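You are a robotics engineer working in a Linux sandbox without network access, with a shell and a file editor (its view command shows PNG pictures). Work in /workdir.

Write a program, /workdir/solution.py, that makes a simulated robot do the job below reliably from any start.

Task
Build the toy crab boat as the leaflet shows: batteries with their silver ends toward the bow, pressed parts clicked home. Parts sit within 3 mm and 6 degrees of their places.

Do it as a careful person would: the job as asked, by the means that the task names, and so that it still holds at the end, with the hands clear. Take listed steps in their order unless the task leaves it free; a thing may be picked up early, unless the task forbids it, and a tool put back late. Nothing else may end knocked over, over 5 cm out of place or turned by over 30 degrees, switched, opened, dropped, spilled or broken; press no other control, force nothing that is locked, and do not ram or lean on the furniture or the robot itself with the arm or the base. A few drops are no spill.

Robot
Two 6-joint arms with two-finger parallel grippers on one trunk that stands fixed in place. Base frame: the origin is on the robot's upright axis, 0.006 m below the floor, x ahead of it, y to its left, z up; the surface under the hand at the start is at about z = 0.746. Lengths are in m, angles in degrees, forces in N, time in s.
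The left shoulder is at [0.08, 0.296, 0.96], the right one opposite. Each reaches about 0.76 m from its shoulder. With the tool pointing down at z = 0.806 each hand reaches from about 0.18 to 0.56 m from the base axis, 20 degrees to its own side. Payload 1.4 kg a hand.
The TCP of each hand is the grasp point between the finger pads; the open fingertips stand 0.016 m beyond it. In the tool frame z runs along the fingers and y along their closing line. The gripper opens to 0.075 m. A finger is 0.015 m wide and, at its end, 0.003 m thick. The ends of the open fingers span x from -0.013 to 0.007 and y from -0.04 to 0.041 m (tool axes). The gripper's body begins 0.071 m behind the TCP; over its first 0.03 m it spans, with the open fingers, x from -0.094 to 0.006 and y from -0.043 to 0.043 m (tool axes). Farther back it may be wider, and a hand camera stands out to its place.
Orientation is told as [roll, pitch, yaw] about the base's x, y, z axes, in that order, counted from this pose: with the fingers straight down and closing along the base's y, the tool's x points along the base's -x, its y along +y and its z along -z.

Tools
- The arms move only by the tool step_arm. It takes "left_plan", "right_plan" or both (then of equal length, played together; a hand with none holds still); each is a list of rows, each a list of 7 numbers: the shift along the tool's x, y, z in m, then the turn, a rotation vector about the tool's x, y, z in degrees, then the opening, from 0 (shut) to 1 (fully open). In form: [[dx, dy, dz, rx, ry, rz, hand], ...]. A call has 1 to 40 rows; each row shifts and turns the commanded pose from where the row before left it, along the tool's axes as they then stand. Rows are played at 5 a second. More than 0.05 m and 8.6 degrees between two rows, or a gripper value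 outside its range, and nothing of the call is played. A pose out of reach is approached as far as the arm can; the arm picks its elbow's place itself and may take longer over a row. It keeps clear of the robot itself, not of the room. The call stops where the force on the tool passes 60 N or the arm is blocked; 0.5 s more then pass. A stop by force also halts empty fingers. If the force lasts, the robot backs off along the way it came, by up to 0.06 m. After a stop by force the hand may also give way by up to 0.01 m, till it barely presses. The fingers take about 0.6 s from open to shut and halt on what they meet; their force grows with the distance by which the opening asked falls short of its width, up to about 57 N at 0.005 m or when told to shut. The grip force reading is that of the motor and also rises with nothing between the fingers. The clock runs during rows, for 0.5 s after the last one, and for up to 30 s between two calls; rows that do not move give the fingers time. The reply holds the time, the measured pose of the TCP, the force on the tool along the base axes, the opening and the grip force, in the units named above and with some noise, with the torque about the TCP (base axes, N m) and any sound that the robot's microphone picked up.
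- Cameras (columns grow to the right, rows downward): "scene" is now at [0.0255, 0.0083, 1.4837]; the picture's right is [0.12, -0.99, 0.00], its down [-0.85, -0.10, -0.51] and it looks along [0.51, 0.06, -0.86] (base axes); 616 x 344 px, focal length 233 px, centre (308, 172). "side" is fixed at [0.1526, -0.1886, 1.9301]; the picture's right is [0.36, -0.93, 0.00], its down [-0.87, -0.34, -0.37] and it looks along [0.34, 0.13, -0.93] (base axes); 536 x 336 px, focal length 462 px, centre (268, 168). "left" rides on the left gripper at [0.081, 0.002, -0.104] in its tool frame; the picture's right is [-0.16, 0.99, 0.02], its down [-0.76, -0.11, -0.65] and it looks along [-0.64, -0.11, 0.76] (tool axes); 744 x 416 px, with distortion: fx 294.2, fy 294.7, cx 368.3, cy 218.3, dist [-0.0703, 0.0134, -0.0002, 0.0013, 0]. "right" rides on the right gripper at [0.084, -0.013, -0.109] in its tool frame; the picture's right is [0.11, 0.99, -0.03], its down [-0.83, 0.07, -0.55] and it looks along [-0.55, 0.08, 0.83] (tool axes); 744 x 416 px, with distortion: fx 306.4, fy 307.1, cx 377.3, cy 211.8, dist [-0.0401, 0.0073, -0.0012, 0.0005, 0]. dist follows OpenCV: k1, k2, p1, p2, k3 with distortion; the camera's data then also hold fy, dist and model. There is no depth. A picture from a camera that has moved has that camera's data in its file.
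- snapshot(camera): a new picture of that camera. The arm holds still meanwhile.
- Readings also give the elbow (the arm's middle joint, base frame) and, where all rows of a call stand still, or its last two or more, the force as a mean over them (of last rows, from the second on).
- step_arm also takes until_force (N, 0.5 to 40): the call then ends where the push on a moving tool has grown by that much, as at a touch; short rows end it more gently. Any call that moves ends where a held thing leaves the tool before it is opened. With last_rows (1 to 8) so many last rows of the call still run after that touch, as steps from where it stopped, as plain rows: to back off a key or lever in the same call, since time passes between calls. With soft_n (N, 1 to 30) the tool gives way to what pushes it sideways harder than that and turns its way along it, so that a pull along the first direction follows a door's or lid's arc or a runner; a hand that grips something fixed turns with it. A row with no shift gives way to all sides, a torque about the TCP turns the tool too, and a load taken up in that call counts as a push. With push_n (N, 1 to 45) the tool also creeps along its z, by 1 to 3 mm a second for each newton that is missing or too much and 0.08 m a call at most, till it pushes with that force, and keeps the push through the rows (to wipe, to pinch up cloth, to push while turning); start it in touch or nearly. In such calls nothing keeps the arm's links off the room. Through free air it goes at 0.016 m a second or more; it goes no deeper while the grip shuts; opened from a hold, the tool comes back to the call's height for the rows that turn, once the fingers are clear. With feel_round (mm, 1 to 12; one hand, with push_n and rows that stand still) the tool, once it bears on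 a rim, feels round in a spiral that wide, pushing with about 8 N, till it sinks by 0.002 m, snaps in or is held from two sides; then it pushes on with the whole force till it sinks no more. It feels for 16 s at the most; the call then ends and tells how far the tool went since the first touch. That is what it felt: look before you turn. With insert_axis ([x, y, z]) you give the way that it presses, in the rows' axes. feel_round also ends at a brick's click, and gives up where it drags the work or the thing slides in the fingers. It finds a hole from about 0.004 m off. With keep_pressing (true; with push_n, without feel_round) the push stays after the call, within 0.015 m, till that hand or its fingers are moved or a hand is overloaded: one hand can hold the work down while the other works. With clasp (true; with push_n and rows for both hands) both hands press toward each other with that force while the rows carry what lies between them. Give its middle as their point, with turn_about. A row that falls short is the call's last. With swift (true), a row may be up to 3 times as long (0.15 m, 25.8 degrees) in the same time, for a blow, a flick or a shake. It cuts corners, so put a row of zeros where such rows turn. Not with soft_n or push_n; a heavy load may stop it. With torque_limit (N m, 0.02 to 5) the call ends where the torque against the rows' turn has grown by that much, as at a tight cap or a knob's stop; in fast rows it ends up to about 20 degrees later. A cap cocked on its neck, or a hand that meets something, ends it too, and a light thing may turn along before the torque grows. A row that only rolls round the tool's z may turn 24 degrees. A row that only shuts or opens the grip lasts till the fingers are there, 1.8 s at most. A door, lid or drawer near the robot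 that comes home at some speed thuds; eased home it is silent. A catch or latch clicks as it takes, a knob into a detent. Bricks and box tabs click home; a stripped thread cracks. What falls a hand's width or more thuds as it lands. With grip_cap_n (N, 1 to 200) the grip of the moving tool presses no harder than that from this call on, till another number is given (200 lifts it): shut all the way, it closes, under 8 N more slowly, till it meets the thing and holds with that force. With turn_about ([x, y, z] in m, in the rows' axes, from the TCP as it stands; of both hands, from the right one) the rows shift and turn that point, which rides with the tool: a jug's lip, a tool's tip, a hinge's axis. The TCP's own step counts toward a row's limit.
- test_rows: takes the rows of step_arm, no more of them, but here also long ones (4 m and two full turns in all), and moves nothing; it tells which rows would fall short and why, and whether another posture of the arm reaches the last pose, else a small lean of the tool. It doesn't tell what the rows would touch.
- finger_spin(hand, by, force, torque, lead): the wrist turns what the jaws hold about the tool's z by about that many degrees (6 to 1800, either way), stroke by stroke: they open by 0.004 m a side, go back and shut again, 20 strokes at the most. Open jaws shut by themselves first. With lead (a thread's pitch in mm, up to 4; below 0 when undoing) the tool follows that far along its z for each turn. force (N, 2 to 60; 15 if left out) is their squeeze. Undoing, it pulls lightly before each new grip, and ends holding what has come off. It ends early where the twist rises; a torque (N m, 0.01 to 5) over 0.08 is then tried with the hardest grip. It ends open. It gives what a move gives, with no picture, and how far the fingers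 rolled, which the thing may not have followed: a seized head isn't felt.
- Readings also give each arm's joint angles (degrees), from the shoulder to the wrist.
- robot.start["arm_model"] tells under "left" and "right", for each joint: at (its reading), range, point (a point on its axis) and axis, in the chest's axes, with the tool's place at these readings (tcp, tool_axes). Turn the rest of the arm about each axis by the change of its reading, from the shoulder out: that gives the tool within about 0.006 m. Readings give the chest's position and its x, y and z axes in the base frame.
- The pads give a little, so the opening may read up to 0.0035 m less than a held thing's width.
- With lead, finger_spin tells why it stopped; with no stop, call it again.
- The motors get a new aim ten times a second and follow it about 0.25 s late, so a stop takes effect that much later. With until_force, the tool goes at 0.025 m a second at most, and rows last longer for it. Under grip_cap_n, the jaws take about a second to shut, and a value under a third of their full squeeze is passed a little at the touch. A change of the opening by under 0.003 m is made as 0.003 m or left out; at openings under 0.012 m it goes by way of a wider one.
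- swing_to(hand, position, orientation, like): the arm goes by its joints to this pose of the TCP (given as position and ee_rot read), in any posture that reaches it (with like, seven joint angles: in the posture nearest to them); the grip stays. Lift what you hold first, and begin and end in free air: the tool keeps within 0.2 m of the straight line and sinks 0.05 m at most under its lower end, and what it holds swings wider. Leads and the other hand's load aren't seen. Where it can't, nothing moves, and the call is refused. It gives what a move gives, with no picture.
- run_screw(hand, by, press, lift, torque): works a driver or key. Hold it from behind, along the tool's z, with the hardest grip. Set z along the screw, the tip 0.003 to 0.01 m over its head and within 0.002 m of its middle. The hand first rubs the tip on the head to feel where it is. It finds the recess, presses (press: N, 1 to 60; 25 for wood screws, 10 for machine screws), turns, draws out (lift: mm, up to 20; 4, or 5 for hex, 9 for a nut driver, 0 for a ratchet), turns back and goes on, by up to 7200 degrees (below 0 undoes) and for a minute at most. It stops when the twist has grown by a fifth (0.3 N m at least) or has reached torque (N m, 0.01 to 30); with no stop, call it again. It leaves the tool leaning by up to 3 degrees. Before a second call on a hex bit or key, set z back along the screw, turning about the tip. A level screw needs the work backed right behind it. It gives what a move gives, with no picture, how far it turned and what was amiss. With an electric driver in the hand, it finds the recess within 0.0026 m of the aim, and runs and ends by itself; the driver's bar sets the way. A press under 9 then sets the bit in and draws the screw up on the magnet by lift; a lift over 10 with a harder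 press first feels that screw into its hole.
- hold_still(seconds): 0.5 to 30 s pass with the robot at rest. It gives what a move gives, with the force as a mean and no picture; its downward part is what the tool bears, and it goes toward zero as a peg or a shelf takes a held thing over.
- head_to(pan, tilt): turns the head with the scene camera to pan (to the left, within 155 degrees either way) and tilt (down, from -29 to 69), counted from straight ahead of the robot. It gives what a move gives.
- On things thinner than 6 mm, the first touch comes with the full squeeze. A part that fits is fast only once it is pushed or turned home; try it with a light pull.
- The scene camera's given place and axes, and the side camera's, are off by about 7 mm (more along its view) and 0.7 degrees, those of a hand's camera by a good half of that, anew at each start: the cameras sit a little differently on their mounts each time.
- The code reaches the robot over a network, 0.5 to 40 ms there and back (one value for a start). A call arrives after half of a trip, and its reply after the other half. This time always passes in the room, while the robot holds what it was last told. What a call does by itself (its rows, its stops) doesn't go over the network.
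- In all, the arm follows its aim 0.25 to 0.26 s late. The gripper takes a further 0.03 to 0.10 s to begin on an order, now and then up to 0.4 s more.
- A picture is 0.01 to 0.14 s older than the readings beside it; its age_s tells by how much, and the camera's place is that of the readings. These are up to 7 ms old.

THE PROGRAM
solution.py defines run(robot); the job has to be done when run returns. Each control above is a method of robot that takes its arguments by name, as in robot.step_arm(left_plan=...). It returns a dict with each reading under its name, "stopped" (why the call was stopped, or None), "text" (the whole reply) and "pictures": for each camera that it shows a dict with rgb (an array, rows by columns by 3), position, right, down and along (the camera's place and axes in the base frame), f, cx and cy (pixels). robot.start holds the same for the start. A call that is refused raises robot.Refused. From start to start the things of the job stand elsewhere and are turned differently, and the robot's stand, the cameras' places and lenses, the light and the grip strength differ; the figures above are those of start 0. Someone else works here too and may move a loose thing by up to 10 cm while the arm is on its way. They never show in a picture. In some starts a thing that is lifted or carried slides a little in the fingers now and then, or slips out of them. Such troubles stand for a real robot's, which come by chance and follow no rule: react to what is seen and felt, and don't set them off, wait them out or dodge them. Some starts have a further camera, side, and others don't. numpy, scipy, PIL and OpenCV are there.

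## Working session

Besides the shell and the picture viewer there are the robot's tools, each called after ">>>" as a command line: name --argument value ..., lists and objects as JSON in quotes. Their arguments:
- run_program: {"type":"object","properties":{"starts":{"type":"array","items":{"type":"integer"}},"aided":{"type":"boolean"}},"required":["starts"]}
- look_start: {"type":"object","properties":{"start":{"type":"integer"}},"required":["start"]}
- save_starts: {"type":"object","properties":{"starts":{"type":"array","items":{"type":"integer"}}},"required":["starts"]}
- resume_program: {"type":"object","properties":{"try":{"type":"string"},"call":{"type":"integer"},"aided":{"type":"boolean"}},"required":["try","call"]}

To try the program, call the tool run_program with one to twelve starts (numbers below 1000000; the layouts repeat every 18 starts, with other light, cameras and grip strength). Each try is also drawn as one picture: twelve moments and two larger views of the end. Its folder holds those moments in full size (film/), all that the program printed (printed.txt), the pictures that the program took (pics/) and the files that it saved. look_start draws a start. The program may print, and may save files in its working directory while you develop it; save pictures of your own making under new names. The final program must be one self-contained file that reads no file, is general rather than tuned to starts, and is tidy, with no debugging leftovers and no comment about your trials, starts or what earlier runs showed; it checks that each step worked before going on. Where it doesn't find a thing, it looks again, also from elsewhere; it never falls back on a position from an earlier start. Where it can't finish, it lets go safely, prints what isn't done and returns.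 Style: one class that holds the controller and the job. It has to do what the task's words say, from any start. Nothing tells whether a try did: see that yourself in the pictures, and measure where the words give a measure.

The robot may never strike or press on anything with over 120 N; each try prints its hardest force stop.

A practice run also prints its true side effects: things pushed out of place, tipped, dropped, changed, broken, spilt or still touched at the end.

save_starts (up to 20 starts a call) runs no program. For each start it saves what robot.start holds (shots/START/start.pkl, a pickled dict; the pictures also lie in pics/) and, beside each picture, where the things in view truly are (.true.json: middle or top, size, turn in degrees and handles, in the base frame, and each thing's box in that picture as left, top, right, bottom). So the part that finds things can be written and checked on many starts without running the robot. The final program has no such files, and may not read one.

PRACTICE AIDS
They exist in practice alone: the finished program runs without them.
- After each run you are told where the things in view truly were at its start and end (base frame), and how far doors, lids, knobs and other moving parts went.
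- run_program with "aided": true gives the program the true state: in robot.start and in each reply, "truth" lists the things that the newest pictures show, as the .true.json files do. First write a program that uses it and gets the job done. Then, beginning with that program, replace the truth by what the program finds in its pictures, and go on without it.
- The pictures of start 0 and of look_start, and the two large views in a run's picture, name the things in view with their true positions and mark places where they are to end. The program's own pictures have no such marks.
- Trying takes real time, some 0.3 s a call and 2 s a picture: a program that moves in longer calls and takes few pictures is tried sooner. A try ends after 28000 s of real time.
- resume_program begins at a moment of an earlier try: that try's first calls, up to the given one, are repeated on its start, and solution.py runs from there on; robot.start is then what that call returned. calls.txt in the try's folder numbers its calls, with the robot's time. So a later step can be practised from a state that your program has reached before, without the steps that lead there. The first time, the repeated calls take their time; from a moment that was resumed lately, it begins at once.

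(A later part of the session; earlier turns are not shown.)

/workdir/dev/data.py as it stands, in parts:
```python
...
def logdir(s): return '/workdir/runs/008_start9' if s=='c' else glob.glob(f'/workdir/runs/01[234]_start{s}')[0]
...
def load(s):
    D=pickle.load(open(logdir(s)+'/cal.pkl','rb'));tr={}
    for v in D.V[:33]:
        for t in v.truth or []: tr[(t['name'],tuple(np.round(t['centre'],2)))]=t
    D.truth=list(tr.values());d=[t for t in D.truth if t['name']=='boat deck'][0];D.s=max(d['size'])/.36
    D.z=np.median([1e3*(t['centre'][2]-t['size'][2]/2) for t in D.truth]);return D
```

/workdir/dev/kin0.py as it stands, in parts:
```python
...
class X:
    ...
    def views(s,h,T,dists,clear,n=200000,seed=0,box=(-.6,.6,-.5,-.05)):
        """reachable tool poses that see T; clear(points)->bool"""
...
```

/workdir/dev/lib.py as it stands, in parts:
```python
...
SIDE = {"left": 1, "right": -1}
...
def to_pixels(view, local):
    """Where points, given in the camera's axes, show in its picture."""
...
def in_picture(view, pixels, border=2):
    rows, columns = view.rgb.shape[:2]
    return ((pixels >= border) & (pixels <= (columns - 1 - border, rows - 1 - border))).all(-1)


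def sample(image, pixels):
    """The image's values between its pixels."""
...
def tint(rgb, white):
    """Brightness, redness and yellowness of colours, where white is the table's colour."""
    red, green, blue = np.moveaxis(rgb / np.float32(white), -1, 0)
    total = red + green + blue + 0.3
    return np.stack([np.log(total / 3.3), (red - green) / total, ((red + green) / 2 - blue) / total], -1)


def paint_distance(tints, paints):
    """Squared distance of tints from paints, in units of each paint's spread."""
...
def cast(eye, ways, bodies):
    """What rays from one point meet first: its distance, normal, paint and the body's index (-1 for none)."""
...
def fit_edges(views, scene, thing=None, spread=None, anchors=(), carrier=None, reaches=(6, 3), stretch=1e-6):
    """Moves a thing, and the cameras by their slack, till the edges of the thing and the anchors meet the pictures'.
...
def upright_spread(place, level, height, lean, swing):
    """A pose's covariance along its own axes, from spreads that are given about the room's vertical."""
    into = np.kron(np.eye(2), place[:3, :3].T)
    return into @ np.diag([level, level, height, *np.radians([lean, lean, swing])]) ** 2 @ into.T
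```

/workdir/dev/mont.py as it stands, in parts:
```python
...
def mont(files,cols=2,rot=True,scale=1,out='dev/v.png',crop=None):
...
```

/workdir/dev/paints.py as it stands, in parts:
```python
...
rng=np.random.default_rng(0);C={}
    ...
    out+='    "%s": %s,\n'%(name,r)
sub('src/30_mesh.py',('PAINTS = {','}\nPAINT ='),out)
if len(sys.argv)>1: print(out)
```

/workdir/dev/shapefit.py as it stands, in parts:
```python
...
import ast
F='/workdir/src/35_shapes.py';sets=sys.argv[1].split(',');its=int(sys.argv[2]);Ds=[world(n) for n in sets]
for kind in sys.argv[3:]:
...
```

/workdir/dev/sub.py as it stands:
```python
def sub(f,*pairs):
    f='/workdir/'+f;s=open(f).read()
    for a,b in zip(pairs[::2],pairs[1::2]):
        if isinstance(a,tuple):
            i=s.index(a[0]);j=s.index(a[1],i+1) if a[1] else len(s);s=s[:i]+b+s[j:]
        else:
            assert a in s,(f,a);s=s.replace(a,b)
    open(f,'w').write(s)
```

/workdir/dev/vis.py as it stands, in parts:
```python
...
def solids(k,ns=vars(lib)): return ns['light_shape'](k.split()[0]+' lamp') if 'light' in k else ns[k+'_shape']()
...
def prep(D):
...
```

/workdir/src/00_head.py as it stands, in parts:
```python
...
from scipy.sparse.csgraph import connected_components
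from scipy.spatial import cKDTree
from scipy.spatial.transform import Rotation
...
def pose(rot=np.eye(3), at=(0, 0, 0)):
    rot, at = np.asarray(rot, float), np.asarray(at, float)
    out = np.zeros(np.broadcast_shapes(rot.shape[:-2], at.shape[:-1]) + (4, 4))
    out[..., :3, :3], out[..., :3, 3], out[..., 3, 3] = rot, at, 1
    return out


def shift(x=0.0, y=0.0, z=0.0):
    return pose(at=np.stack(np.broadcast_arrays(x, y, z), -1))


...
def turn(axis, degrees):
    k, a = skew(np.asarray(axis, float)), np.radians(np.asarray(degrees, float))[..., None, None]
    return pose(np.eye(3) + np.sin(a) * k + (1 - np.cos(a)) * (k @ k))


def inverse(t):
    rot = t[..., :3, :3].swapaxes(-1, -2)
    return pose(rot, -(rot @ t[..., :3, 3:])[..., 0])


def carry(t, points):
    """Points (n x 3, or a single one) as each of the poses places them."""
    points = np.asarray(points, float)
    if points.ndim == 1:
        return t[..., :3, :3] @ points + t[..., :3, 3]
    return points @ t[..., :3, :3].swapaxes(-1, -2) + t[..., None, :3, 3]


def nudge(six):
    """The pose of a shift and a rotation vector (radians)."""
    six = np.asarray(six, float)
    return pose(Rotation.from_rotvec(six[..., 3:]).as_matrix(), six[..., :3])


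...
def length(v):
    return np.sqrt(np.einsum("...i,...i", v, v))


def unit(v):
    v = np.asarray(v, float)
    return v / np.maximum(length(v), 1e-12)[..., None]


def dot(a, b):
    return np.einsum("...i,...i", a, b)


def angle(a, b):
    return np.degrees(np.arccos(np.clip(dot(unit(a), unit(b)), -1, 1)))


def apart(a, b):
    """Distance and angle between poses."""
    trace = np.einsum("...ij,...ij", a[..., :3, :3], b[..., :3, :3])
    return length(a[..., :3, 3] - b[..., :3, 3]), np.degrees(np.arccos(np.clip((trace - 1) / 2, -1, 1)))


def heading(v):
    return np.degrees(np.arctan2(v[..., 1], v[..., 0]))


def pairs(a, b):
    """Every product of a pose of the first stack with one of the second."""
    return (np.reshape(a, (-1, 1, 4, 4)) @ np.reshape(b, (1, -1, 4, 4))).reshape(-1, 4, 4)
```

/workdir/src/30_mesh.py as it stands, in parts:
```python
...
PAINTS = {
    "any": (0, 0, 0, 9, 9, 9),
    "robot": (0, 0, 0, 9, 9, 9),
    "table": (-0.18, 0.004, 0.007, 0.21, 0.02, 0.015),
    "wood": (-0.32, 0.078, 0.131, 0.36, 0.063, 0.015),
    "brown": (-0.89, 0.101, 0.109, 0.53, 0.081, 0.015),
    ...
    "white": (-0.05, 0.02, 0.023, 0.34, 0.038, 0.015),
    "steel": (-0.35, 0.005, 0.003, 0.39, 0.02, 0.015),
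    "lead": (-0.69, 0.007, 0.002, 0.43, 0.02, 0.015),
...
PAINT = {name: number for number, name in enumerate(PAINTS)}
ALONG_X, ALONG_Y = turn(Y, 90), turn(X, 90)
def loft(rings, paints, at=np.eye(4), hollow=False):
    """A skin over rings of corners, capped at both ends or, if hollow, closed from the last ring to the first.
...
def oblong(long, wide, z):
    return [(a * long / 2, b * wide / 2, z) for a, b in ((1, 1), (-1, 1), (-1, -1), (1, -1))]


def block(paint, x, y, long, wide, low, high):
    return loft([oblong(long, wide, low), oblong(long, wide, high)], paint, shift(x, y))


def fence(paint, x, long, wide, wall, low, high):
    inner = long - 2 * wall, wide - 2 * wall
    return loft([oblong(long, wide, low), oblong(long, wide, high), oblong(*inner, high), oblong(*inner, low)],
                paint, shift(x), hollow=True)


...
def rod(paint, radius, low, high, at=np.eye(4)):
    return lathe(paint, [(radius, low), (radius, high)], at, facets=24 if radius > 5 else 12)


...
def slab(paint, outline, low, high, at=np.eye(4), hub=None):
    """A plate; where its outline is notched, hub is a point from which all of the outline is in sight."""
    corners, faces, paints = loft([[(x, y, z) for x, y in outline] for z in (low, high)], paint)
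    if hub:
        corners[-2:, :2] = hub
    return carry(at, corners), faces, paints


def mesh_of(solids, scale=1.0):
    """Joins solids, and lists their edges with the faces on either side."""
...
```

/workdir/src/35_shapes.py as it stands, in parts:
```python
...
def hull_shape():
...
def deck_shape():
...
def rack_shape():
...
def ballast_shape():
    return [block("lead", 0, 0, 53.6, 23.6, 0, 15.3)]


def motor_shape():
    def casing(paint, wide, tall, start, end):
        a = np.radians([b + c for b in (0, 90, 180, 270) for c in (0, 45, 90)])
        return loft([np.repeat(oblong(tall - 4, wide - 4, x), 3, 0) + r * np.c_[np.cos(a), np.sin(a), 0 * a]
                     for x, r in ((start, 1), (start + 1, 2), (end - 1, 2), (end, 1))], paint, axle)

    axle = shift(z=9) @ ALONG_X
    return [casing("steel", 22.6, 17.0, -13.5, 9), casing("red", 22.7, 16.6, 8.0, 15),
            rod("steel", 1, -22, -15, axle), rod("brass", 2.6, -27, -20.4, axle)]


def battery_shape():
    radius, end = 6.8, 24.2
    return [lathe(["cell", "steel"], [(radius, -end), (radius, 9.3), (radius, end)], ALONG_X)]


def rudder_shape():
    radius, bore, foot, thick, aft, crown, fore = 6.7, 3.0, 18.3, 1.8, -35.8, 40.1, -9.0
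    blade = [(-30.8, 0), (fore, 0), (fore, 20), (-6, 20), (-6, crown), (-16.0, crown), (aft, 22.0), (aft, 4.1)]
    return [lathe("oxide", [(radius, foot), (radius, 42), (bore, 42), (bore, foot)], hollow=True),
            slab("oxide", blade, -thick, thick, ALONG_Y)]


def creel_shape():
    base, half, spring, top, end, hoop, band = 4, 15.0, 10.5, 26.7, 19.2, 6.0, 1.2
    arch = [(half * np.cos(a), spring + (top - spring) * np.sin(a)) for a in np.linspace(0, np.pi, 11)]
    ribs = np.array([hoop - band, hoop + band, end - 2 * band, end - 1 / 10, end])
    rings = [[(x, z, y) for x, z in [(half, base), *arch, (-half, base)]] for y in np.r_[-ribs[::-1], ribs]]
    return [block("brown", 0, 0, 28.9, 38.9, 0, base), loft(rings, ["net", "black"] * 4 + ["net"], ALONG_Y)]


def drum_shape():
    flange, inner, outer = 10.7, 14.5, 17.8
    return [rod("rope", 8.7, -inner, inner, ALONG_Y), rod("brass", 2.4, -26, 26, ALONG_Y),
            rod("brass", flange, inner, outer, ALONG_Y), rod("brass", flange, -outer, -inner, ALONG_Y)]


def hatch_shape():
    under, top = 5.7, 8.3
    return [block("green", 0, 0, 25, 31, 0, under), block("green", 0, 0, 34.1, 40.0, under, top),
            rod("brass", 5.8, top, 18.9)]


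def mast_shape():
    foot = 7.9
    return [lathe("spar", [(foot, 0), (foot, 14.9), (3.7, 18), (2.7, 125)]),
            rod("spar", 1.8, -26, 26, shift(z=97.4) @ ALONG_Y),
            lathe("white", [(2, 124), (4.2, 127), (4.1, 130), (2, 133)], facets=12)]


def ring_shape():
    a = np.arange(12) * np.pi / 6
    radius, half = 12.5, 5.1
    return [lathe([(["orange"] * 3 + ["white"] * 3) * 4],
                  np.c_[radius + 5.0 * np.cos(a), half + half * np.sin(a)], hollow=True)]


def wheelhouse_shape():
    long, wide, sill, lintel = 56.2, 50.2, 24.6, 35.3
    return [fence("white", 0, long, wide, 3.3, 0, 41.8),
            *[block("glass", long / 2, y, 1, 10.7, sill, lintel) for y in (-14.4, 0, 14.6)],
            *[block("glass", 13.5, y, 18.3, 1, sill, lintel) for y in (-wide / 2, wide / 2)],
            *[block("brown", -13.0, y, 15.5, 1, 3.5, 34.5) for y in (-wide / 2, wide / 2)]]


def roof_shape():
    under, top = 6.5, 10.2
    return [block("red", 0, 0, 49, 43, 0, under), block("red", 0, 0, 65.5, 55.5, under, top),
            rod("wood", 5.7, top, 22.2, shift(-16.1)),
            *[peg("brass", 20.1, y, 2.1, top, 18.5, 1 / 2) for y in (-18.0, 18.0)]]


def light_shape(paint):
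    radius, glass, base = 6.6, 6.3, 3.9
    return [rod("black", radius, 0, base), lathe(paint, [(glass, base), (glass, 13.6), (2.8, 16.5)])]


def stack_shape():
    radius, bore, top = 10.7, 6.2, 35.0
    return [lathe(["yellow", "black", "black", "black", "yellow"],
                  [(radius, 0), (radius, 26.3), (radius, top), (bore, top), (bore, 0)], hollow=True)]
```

View /workdir/dev/v.png

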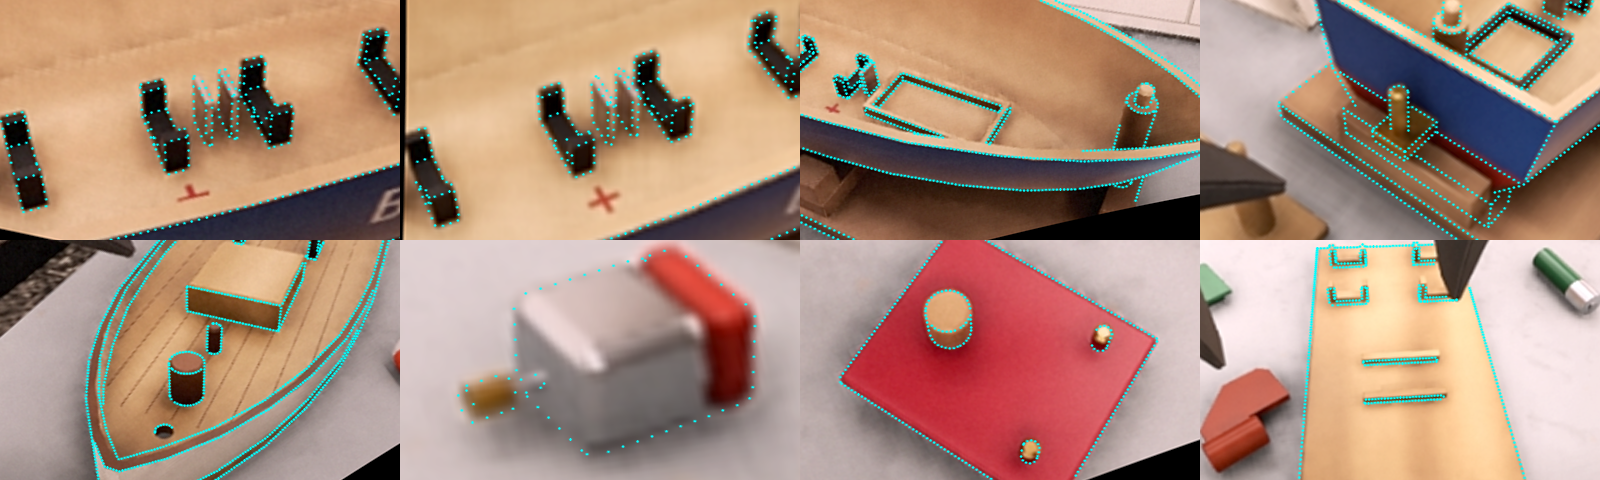

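```bash
cd /workdir/dev; python3 - <<'EOF'
from sub import sub
sub('src/35_shapes.py',("def motor_shape","def battery_shape"),'''def motor_shape():
    wide, tall, end, axle = 22.8, 17.0, 14.5, shift(z=9) @ ALONG_X
    a = np.radians([b + c for b in (0, 90, 180, 270) for c in (0, 45, 90)])
    casing = [np.repeat(oblong(tall - 4, wide - 4, x), 3, 0) + r * np.c_[np.cos(a), np.sin(a), 0 * a]
              for x, r in ((-end, 1), (1 - end, 2), (7.0, 2), (end - 1, 2), (end, 1))]
    return [loft(casing, ["steel", "steel", "red", "red"], axle),
            rod("steel", 1, -22, -14, axle), rod("brass", 2.6, -27, -20.4, axle)]


''','fence("white", 0, long, wide, 3.3','fence(["white", "white", "shade", "white"], 0, long, wide, 3.3',"(-14.4, 0, 14.6)","(-14.5, 0, 14.5)")
sub('src/30_mesh.py','    "steel":','    "shade": (-.5, 0.01, 0.01, .5, .05, .05),\n    "steel":')
EOF
cat >> ../src/35_shapes.py <<'EOF'


def twofold(axis, height=0):
    return shift(z=height) @ turn(axis, [0, 180]) @ shift(z=-height)


def design(solids, twins=np.eye(4)[None], axis=None):
    """A kind of thing: its shape, the turns that leave it looking the same, and the axis of a round one."""
    return Record(solids=solids, twins=twins, axis=axis)


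DESIGNS = {
    "hull": design(hull_shape()),
    "deck": design(deck_shape()),
    "rack": design(rack_shape()),
    "roof": design(roof_shape()),
    "wheelhouse": design(wheelhouse_shape()),
    "creel": design(creel_shape(), twofold(Z)),
    "hatch": design(hatch_shape(), twofold(Z)),
    "ballast": design(ballast_shape(), pairs(twofold(X, 7.8), twofold(Z))),
    "battery": design(battery_shape(), axis=X),
    "ring": design(ring_shape(), twofold(X, 5), Z),
    "rudder": design(rudder_shape()),
    "stack": design(stack_shape(), axis=Z),
    "drum": design(drum_shape(), twofold(Z), Y),
    "motor": design(motor_shape(), twofold(X, 9)),
    "mast": design(mast_shape(), twofold(Z)),
    "red light": design(light_shape("red lamp"), axis=Z),
    "green light": design(light_shape("green lamp"), axis=Z),
}


def new_thing(kind, scale):
    made = DESIGNS[kind]
    twins = pose(made.twins[:, :3, :3], scale * made.twins[:, :3, 3])
    thing = Record(kind=kind, mesh=mesh_of(made.solids, scale), twins=twins, axis=made.axis, pose=None)
    thing.rests = resting_poses(thing)
    return thing


def lookalikes(thing, step):
    """All turns that leave a thing looking the same, for a round one in steps of so many degrees."""
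    return thing.twins if thing.axis is None else pairs(thing.twins, turn(thing.axis, np.arange(0, 360, step)))


def resting_poses(thing):
    """The ways in which a thing can lie on a level top, with its middle over the origin; the upright way first."""
    corners = thing.mesh.corners
    a, b, c = corners[thing.mesh.faces.T]
    volumes = dot(a, np.cross(b, c))
    centre = volumes @ (a + b + c) / 4 / volumes.sum()
    planes = ConvexHull(corners - centre).equations
    planes = planes[np.argsort(-planes[:, 3])]
    feet = -planes[:, :3] * planes[:, 3:]
    ups, turns = [Z], lookalikes(thing, 10)[:, :3, :3]
    for plane in planes[(feet @ planes[:, :3].T + planes[:, 3]).max(1) < 1e-6]:
        if angle((turns @ -plane[:3])[:, None], np.array(ups)).min() > 35:
            ups.append(-plane[:3])
    rests = np.array([pose(Rotation.align_vectors([Z], [up])[0].as_matrix()) for up in ups])
    middles = carry(rests, thing.mesh.middle)
    return shift(-middles[:, 0], -middles[:, 1], -carry(rests, corners)[..., 2].min(1)) @ rests
EOF
sed -i 's/^from scipy.spatial import cKDTree/from scipy.spatial import ConvexHull, cKDTree/' ../src/00_head.py
cat >> ../src/30_mesh.py <<'EOF'


def surface_points(mesh, count):
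    """Points spread evenly over a mesh, and the faces that they lie on."""
    run = np.cumsum(mesh.areas)
    steps = (np.arange(count) + 0.5) * run[-1] / count
    face = np.searchsorted(run, steps)
    a, b, c = mesh.corners[mesh.faces[face].T]
    out, round_about = np.sqrt((run[face] - steps) / mesh.areas[face])[:, None], np.arange(count)[:, None] * 0.618034 % 1
    return a + out * (b - a + round_about * (c - b)), face
EOF
cat > ../src/45_find.py <<'EOF'
# ---------------------------------------------------------------- finding things

# From here on places count from the table: z is 0 on its top, while x and y are about those of the robot.
TABLE = Record(kind="table", mesh=mesh_of([block("table", 500, -50, 900, 1700, -20, -4)]), pose=np.eye(4))
SHADES = np.stack(np.meshgrid(*[np.arange(2, 256, 4, dtype=np.float32)] * 3, indexing="ij"), -1).reshape(-1, 3)


def grid(low, high, step, z=0.0):
    x, y = np.meshgrid(np.arange(low[0], high[0], step), np.arange(low[1], high[1], step), indexing="ij")
    return np.stack([x, y, 0.0 * x + z], -1)


def plane_pose(points, share):
    """The nearly level plane that has the given share of the points below it."""
    rows = np.c_[points[:, :2] - (500, 0), np.ones(len(points))]
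    plane = np.array([0, 0, np.quantile(points[:, 2], share)])
    for blur in np.geomspace(15, 4, 60):
        off = points[:, 2] - rows @ plane
        weight = np.where(off > 0, share, 1 - share) / np.maximum(abs(off), 0.2) / (1 + (off / blur / 2) ** 4)
        plane = np.linalg.solve(rows.T @ (rows * weight[:, None]) + np.diag([300, 300, 0]), rows.T @ (weight * points[:, 2]))
    return shift(500, 0, plane[2]) @ nudge([0, 0, 0, plane[1], -plane[0], 0]) @ shift(-500)


def find_leaflet(marks, rng):
    """The leaning board behind the work, as a solid wedge, from the marks of its print."""
    marks = marks[(abs(marks[:, 0] - 800) < 260) & (abs(marks[:, 1]) < 750) & (abs(marks[:, 2] - 170) < 160)]
    if len(marks) < 20:
        return None
    a, b, c = marks[rng.integers(len(marks), size=(3, 600))]
    normals = unit(np.cross(b - a, c - a))
    on = (abs(normals @ marks.T - dot(normals, a)[:, None]) < 3) & (abs(abs(normals[:, 2:]) - 0.5) < 0.25)
    sheet = marks[on[on.sum(1).argmax()]]
    if len(sheet) < 20:
        return None
    normal = np.linalg.svd(sheet - sheet.mean(0), full_matrices=False)[2][2]
    normal *= np.sign(normal[2])
    back = -unit(normal * (1, 1, 0))
    place = pose(at=back * (normal @ sheet.mean(0)) / (normal @ back)) @ turn(Z, heading(back))
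    along = np.sort(carry(inverse(place), sheet)[:, 1])
    along = max(np.split(along, np.flatnonzero(np.diff(along) > 70) + 1), key=len)
    lean = 310 * normal[2] / length(normal[:2])
    wedge = slab("any", [(0, 0), (lean + 30, 0), (lean + 30, 310), (lean, 310)], -along[-1] - 25, 25 - along[0], ALONG_Y)
    return Record(kind="leaflet", mesh=mesh_of([wedge]), pose=place)


def silhouette(view, bodies):
    """The pixels that bodies cover."""
    mask = np.zeros(view.rgb.shape[:2], np.uint8)
    for body in bodies:
        into = inverse(view.pose) @ body.pose
        corners = carry(into, body.mesh.corners)
        faces = body.mesh.faces
        faces = faces[(dot(body.mesh.normals @ into[:3, :3].T, corners[faces[:, 0]]) < 0) & (corners[faces, 2] > 2).all(1)]
        for triangle in np.round(to_pixels(view, corners)).astype(np.int32)[faces]:
            cv2.fillConvexPoly(mask, triangle, 1)
    return cv2.dilate(mask, np.ones((5, 5), np.uint8)) > 0


def in_sight(view, points, bodies, border=4):
    """Which points a picture shows, with none of the bodies and nothing of the robot in front of them."""
    local = carry(inverse(view.pose), points)
    seen = (local[:, 2] > 30) & in_picture(view, to_pixels(view, local), border)
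    eye = view.pose[:3, 3]
    seen[seen] = cast(eye, unit(points[seen] - eye), bodies + view.robot)[0] > length(local[seen]) - 1
    return seen


def table_white(views):
    """The table's colour in one camera's pictures."""
    points = grid((330, -550), (700, 450), 15).reshape(-1, 3)
    colours = np.vstack([sample(view.rgb, to_pixels(view, carry(inverse(view.pose), points)))[in_sight(view, points, [])]
                         for view in views]).astype(float)
    return np.median(colours[colours.min(1) > 0.72 * colours.max(1)], 0)


def paint_odds(white):
    """For each paint and colour, the log odds against the table, against the big things, and on the robot."""
    tints = tint(SHADES, white)
    odds = np.array([np.exp(-0.5 * paint_distance(tints, number)) / np.prod(paint[3:], dtype=np.float32) + 25
                     for number, paint in enumerate(PAINTS.values())])
    table = odds[PAINT["table"]]
    kit = sum(share * odds[PAINT[name]] for name, share in
              (("wood", .6), ("slipway", .1), ("table", .1), ("brown", .1), ("blue", .05), ("black", .05)))
    return np.hstack([np.log(odds / (0.5 * table)), np.log(odds / kit), 0 * odds[:, :1]]).clip(-3, 3)


def index_colours(view, backdrop):
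    """Notes for each pixel its column in paint_odds."""
    code = (view.rgb >> 2).astype(np.int32) @ np.int32([4096, 64, 1]) + len(SHADES) * silhouette(view, backdrop)
    code[silhouette(view, view.robot)] = code[[0, -1]] = code[:, [0, -1]] = 2 * len(SHADES)
    view.code = code.astype(np.int32)


def paint_votes(view, local, paints):
    rows, columns = view.code.shape
    pixels = (to_pixels(view, local) + 0.5).astype(np.int32)
    return view.odds[paints, view.code[pixels[..., 1].clip(0, rows - 1), pixels[..., 0].clip(0, columns - 1)]]


def bare_share(views, points, bodies):
    """For each point, the share of its pictures in which it has the table's colour; nan where none shows it."""
    bare, total = np.zeros(len(points)), np.zeros(len(points))
    for view in views:
        seen = in_sight(view, points, bodies)
        local = carry(inverse(view.pose), points[seen])
        tints = tint(sample(view.rgb, to_pixels(view, local)), view.white)
        bare[seen] += ((tints[:, 0] > -0.4) & (length(tints[:, 1:]) < 0.035)) / length(local) ** 2
        total[seen] += 1 / length(local) ** 2
    return bare / np.where(total > 0, total, np.nan)


def find_table_top(views):
    """The corners of the table's top."""
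    points = grid((100, -1000), (1000, 900), 10)
    bare = bare_share(views, points.reshape(-1, 3), []).reshape(points.shape[:2]) > 0.7
    patches = ndimage.label(ndimage.binary_opening(bare, iterations=2))[0]
    sizes = np.bincount(patches.ravel()) * (np.arange(patches.max() + 1) > 0)
    inner = np.bincount(patches[(abs(points[..., 0] - 550) < 200) & (abs(points[..., 1] + 50) < 450)], minlength=len(sizes))
    return cv2.boxPoints(cv2.minAreaRect(np.float32(points[((sizes > 0) & (inner > 100))[patches], :2]))).astype(float)


def inside(corners, points):
    """How far points lie inside a convex outline."""
    sides = unit(np.roll(corners, -1, 0) - corners)[:, ::-1] * (-1, 1)
    sides *= np.sign(dot(sides, corners.mean(0) - corners))[:, None]
    return (points[..., :2] @ sides.T - dot(sides, corners)).min(-1)


def ground_under(points, bodies):
    """The height of the highest surface over each point, and the index of its body."""
    heights, owners = np.zeros(len(points)), np.full(len(points), -1)
    for number, body in enumerate(bodies):
        eye = carry(body.pose, body.mesh.middle) + 4000 * Z
        ways = unit(points * (1, 1, 0) + 20 * Z - eye)
        tops = eye[2] + ways[:, 2] * cast(eye, ways, [body])[0]
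        owners[tops > heights] = number
        heights = np.maximum(heights, tops)
    return heights, owners


def view_ranks(views, points, bodies, count):
    """For each view and point, whether it is among the nearest so many views that show the point."""
    far = np.array([np.where(in_sight(view, points, bodies, 8), length(points - view.pose[:3, 3]), np.inf)
                    for view in views])
    return (far.argsort(0).argsort(0) < count) & np.isfinite(far)


def nearest_views(views, point, bodies, count):
    return [view for view, good in zip(views, view_ranks(views, point[None], bodies, count)[:, 0]) if good]


def colour_score(views, chosen, mesh, poses, count):
    """The area of pictures that a shape explains, weighted by odds, for groups of poses and their chosen views."""
    points, faces = surface_points(mesh, count)
    normals, paints = mesh.normals[faces], mesh.paints[faces]
    score = np.zeros(poses.shape[:2])
    for view, groups in zip(views, chosen):
        if groups.any():
            into = (inverse(view.pose) @ poses[groups]).astype(np.float32)
            local = np.float32(points) @ into[..., :3, :3].swapaxes(-1, -2) + into[..., None, :3, 3]
            facing = -(unit(into[..., None, :3, 3]) @ into[..., :3, :3] @ normals.T)[..., 0, :]
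            score[groups] += dot(np.maximum(facing, 0), paint_votes(view, local, paints))
    return score * mesh.areas.sum() / count / np.maximum(chosen.sum(0), 1)[:, None]


def likely_poses(views, thing, spots, bodies, rests, rng, count=8, lean=0):
    """The poses over the spots in which the thing's colours best match the pictures, and their scores."""
    mesh, big = thing.mesh, thing.mesh.radius > 60
    chosen = view_ranks(views, spots + 10 * Z, bodies, 6 if big else 4)
    yaws = turn(Z, np.arange(0, 360, 10 if big else 20))
    starts = []
    for rest in rests:
        poses = pose(at=spots)[:, None] @ (yaws @ rest)
        score = colour_score(views, chosen, mesh, poses, 120 if big else 60)
        for _ in range(count):
            spot, yaw = np.unravel_index(score.argmax(), score.shape)
            starts.append((score[spot, yaw], spot, poses[spot, yaw]))
            near = length(spots - spots[spot]) < min(mesh.radius, 40)
            others = sum(length(spots[s] - spots[spot]) < mesh.radius for _, s, _ in starts[-count:])
            score[np.ix_(near, (apart(yaws, yaws[yaw])[1] < 45) | (others > 3))] = -np.inf
    starts = sorted(starts, key=lambda start: -start[0])[:2 * count]
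    poses, chosen = np.array([start[2] for start in starts]), chosen[:, [start[1] for start in starts]]
    for size in (1, 0.6, 0.4, 0.25):
        steps = rng.normal(size=(40, 6)) * size * [3 + 3 * big, 3 + 3 * big, lean / 4, *np.radians([lean, lean, 10 - 5 * big])]
        steps[0] = 0
        middles = pose(at=carry(poses, mesh.middle))
        tries = middles[:, None] @ nudge(steps) @ (inverse(middles) @ poses)[:, None]
        score = colour_score(views, chosen, mesh, tries, 400 if big else 250)
        poses, score = tries[np.arange(len(tries)), score.argmax(1)], score.max(1)
    order = np.argsort(-score)
    return poses[order], score[order]


def copies(views):
    return [Record(**vars(view)) for view in views]


def find_thing(views, thing, spots, scene, rests, rng, lean=0, stretch=1e-6):
    """The best of a thing's likely poses, fitted to the pictures' edges, or None."""
    if not len(spots):
        return None
    big, best = thing.mesh.radius > 90, None
    poses, scores = likely_poses(views, thing, spots, scene, rests, rng, 3 if big else 6, lean)
    for place, colour in zip(poses, scores):
        if colour < 0.4 * scores[0] or colour <= 0:
            break
        trial = Record(mesh=thing.mesh, pose=place)
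        near = copies(nearest_views(views, carry(place, thing.mesh.middle) + 3 * Z, scene, 10 if big else 6))
        raised = carry(place, thing.mesh.corners)[:, 2].min() > 2
        spread = upright_spread(place, 10 if big else 4, 3, max(lean, 6 if raised else 1), 15)
        fit = fit_edges(near, scene + [trial, TABLE], trial, spread, reaches=(20, 12, 6, 3) if big else (6, 3), stretch=stretch)
        merit = fit.scores[0] * colour ** 0.3
        if not best or merit > best.merit:
            best = Record(pose=trial.pose, merit=merit, score=fit.scores[0], colour=colour, grown=fit.grown)
    return best


def open_spots(views, top, scene, low, high, step):
    """Places on the table or the rack where the pictures show something that isn't known yet."""
    points = grid(low, high, step)
    flat = points.reshape(-1, 3)
    heights, owners = ground_under(flat, scene)
    on_rack = np.array([body.kind == "rack" for body in scene] + [False])[owners]
    usable = ((heights < 10) & ~np.array([body.kind == "deck" for body in scene] + [False])[owners] | on_rack)
    usable &= inside(top, flat) > 0
    flat[:, 2] = np.where(on_rack, np.minimum(heights, 7), heights)
    covered = np.zeros(len(flat), bool)
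    covered[usable] = bare_share(views, flat[usable] + 4 * Z, scene) < 0.4
    covered = ndimage.binary_dilation(covered.reshape(points.shape[:2])).ravel()
    return flat[covered & usable]
EOF
cat > det.py <<'EOF'
from vis import *
def relevel(D,L):
    I=inverse(L)
    for v in D.V:
        v.pose=I@v.pose
        for b in v.robot: b.pose=I@b.pose
    for b in D.things: b.pose=I@b.pose
    D.P=carry(I,D.P);D.level=D.level@L
def detect(n):
    D=load(n);t0=time.time();D.V=V=prep(D);D.things=scene=[];D.level=np.eye(4);rng=np.random.default_rng(0);P=D.P
    relevel(D,plane_pose(P[(abs(P[:,0]-520)<230)&(abs(P[:,1]+50)<520)&(abs(P[:,2]-750)<45)],.04))
    for h in SIDE:
        w=table_white([v for v in V if v.hand==h]);o=paint_odds(w)
        for v in V:
            if v.hand==h: v.white,v.odds=w,o
    D.top=top=find_table_top(V);scene.append(find_leaflet(D.P,rng));s=1.;out='';gs=[]
    for k in('hull','deck','rack'):
        for v in V: index_colours(v,scene[1:])
        b=new_thing(k,s);f=find_thing(V,b,open_spots(V,top,scene,top.min(0),(800,top[:,1].max()),12),scene,b.rests[:1],rng,stretch=.06 if k=='hull' else .02 if k=='deck' else 1e-6)
        s*=f.grown;b=new_thing(k,s);b.pose=f.pose;b.f=f;scene.append(b);gs.append(s/D.s)
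    relevel(D,plane_pose(np.vstack([carry(b.pose,[[-80,0,0],[80,0,0],[0,30,0],[0,-30,0]]) for b in scene[1:]]),.5));t1=time.time()
    for v in V: index_colours(v,scene[1:])
    spots=open_spots(V,top,scene,top.min(0),(850,top[:,1].max()),4);ns=len(spots)
    for k in list(DESIGNS)[3:]:
      for i in range(1+(k in('creel','battery'))):
        b=new_thing(k,s);R=b.rests[:3] if k in('rudder','mast','red light','green light') else b.rests[:1]
        f=find_thing(V,b,spots,scene,R,rng);b.pose=f.pose;b.f=f;scene.append(b)
        spots=spots[cKDTree(carry(b.pose,np.vstack([surface_points(b.mesh,600)[0]*[a,a,1] for a in(1,.6,.2)]))*[1,1,.3]).query(spots)[0]>6]
    _,T,P=pickle.load(open(logdir(n)+'/poses.pkl','rb'))
    for b in scene[1:]:
        e=[(length(carry(inverse(D.level)@p,b.mesh.middle)-carry(b.pose,b.mesh.middle)),apart(inverse(D.level)@p,b.pose@lookalikes(b,2))[1].min()) for k,p in P if k==b.kind]
        if (e and (min(e)[0]>2.5 or min(e)[1]>6)) or b.f.score<.45: out+=' | %s %.2f c%.0f %s'%(b.kind,b.f.score,b.f.colour,np.round(min(e),0) if e else '')
    print(n,'t %.0f %.0f'%(t1-t0,time.time()-t1),'s %.3f %.3f'%tuple(gs[:2]),ns,out,flush=True)
    pickle.dump(Record(s=s,level=D.level,top=top,leaflet=scene[0],P=[(b.kind,b.pose,b.f.score,b.f.colour) for b in scene[1:]]),open(logdir(n)+'/det.pkl','wb'))
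if __name__=='__main__':
    cv2.setNumThreads(1)
    for n in sys.argv[1:]: detect(n)
EOF
python3 ../build.py; python3 paints.py; python3 ../build.py; python3 -c "
from vis import *
for k in list(DESIGNS)[3:]: print(k,new_thing(k,1).rests[:,2,:3].round(1).tolist())
" | sed 's/\.0//g;s/-0,/0,/g;s/ //g'; (python3 det.py 0 1 2 & python3 det.py 9 10 17; wait)
```

```text
roof[[0,0,1],[-0.1,0,-1]]
wheelhouse[[0,0,1],[0,0,-1],[0,-1,0],[0,1,0],[1,0,0],[-1,0,0]]
creel[[0,0,1],[-0.7,0,-0.7],[-0.2,0,-1],[0,1,-0]]
hatch[[0,0,1],[0,0,-1],[-0.7,0,-0.7],[0,0.6,-0.8],[1,0,0],[0,1,0]]
ballast[[0,0,1],[0,1,0],[1,0,0]]
battery[[0,0,1],[1,0,0],[-1,0,0]]
ring[[0,0,1]]
rudder[[0,0,1],[0.1,-1,-0],[0.1,1,-0],[0.7,0,-0.7],[-0.8,0.1,0.6]]
stack[[0,0,1],[0.8,-0.6,0],[0,0,-1]]
drum[[0,0,1],[0,1,0]]
motor[[0,0,1],[0,-1,0],[-1,0,0],[1,0,0]]
mast[[0,0,1],[-1,0.1,-0],[0,0,-1]]
redlight[[0,0,1],[-0.4,0.9,-0],[-0.4,-0.5,-0.8],[0,0,-1]]
greenlight[[0,0,1],[-0.4,0.9,-0],[-0.4,-0.5,-0.8],[0,0,-1]]
9 t 8 46 s 1.000 1.000 4981  | wheelhouse 0.14 c6816 [951.  58.] | ballast 0.18 c3550 [667.  13.] | motor 0.13 c971 [561.  43.] | green light 0.10 c559 
0 t 9 70 s 0.893 0.925 6781  | hull 0.17 c129690  | deck 0.12 c56246 [200.  12.] | rack 0.38 c47477  | roof 0.29 c12392 [4. 3.] | wheelhouse 0.12 c5694 [817.  49.] | creel 0.63 c3525 [4. 2.] | creel 0.36 c4192 [2. 4.] | hatch 0.32 c3956 [2. 2.] | ballast 0.21 c1914 [463.  78.] | ring 0.55 c1376 [3. 3.] | rudder 0.12 c1818 [1013.   56.] | stack 0.10 c1889 [540.   1.] | drum 0.09 c3205 [366.  72.] | motor 0.40 c1076 [2. 2.] | mast 0.06 c1823 [390. 177.] | red light 0.31 c477 [ 2. 88.]
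10 t 10 62 s 1.000 1.001 6438  | wheelhouse 0.15 c6705 [1077.   53.] | stack 0.11 c1901 [685.   1.] | motor 0.11 c1934 [157. 132.] | red light 0.38 c604 [ 2. 49.]
1 t 9 45 s 1.000 1.000 4977  | wheelhouse 0.13 c6927 [363.  30.] | creel 0.63 c4967 [5. 3.] | battery 0.72 c856 [3. 5.] | motor 0.14 c1564 [780.  50.]
17 t 9 44 s 0.997 0.998 4954  | hull 0.33 c153959 [ 20. 180.] | wheelhouse 0.30 c3616 [ 4. 87.] | ballast 0.26 c3024 [250.  10.] | battery 0.24 c1252 [186.  38.] | motor 0.19 c1182 [180.  89.] | mast 0.58 c2851 [ 0. 12.] | green light 0.41 c600 [ 1. 55.]
2 t 9 40 s 0.998 0.999 4236  | wheelhouse 0.10 c10548 [748.  26.] | ballast 0.23 c1664 [232.  23.] | stack 0.16 c2389 [981.   1.] | motor 0.20 c881 [512. 149.] | mast 0.15 c1552 [602. 179.] | red light 0.31 c523 [583.  88.]
```

```bash
cd /workdir/dev; cat > showdet.py <<'EOF'
from det import *
def mosaic(V,scene,top=None,res=2.,z=5,lo=(170,-780),hi=(900,660)):
    x,y=np.meshgrid(np.arange(hi[0],lo[0],-res),np.arange(hi[1],lo[1],-res),indexing='ij');P=np.stack([x,y,0*x+z],-1);S=[]
    for v in V:
        L=carry(inverse(v.pose),P);uv=to_pixels(v,L);ok=in_picture(v,uv)&(L[...,2]>20)&(sample(silhouette(v,v.robot).astype(np.uint8),uv)==0)&(length(L)<520)
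        S.append(np.where(ok[...,None],sample(v.rgb,uv),np.nan).astype(np.float32))
    S=np.sort(S,0);n=(~np.isnan(S)).sum(0);im=np.nan_to_num(np.take_along_axis(S,(n//2)[None],0)[0]).astype(np.uint8);px=lambda p:np.int32(np.c_[hi[1]-p[:,1],hi[0]-p[:,0]]/res)
    if top is not None: cv2.polylines(im,[px(top)],True,(255,0,255))
    for b in scene:
        cv2.polylines(im,[cv2.convexHull(px(carry(b.pose,b.mesh.corners)))],True,(0,0,255));cv2.putText(im,b.kind[:3],tuple(px(b.pose[None,:3,3])[0]+8),0,.35,(0,0,255))
    return im
if __name__=='__main__':
  ims=[]
  for n in sys.argv[1:]:
    D=load(n);D.V=prep(D);R=pickle.load(open(logdir(n)+'/det.pkl','rb'));D.things=[];D.level=np.eye(4);relevel(D,R.level)
    im=mosaic(D.V,[R.leaflet]+[Record(kind=k,pose=p,mesh=mesh_of(solids(k),R.s)) for k,p,*_ in R.P],R.top);cv2.putText(im,n,(5,25),0,.9,(255,255,0),2);ims.append(im)
  mont(ims,2,False,out='/workdir/dev/v.png')
EOF
python3 showdet.py 0 17
```

```text
(no output)
```

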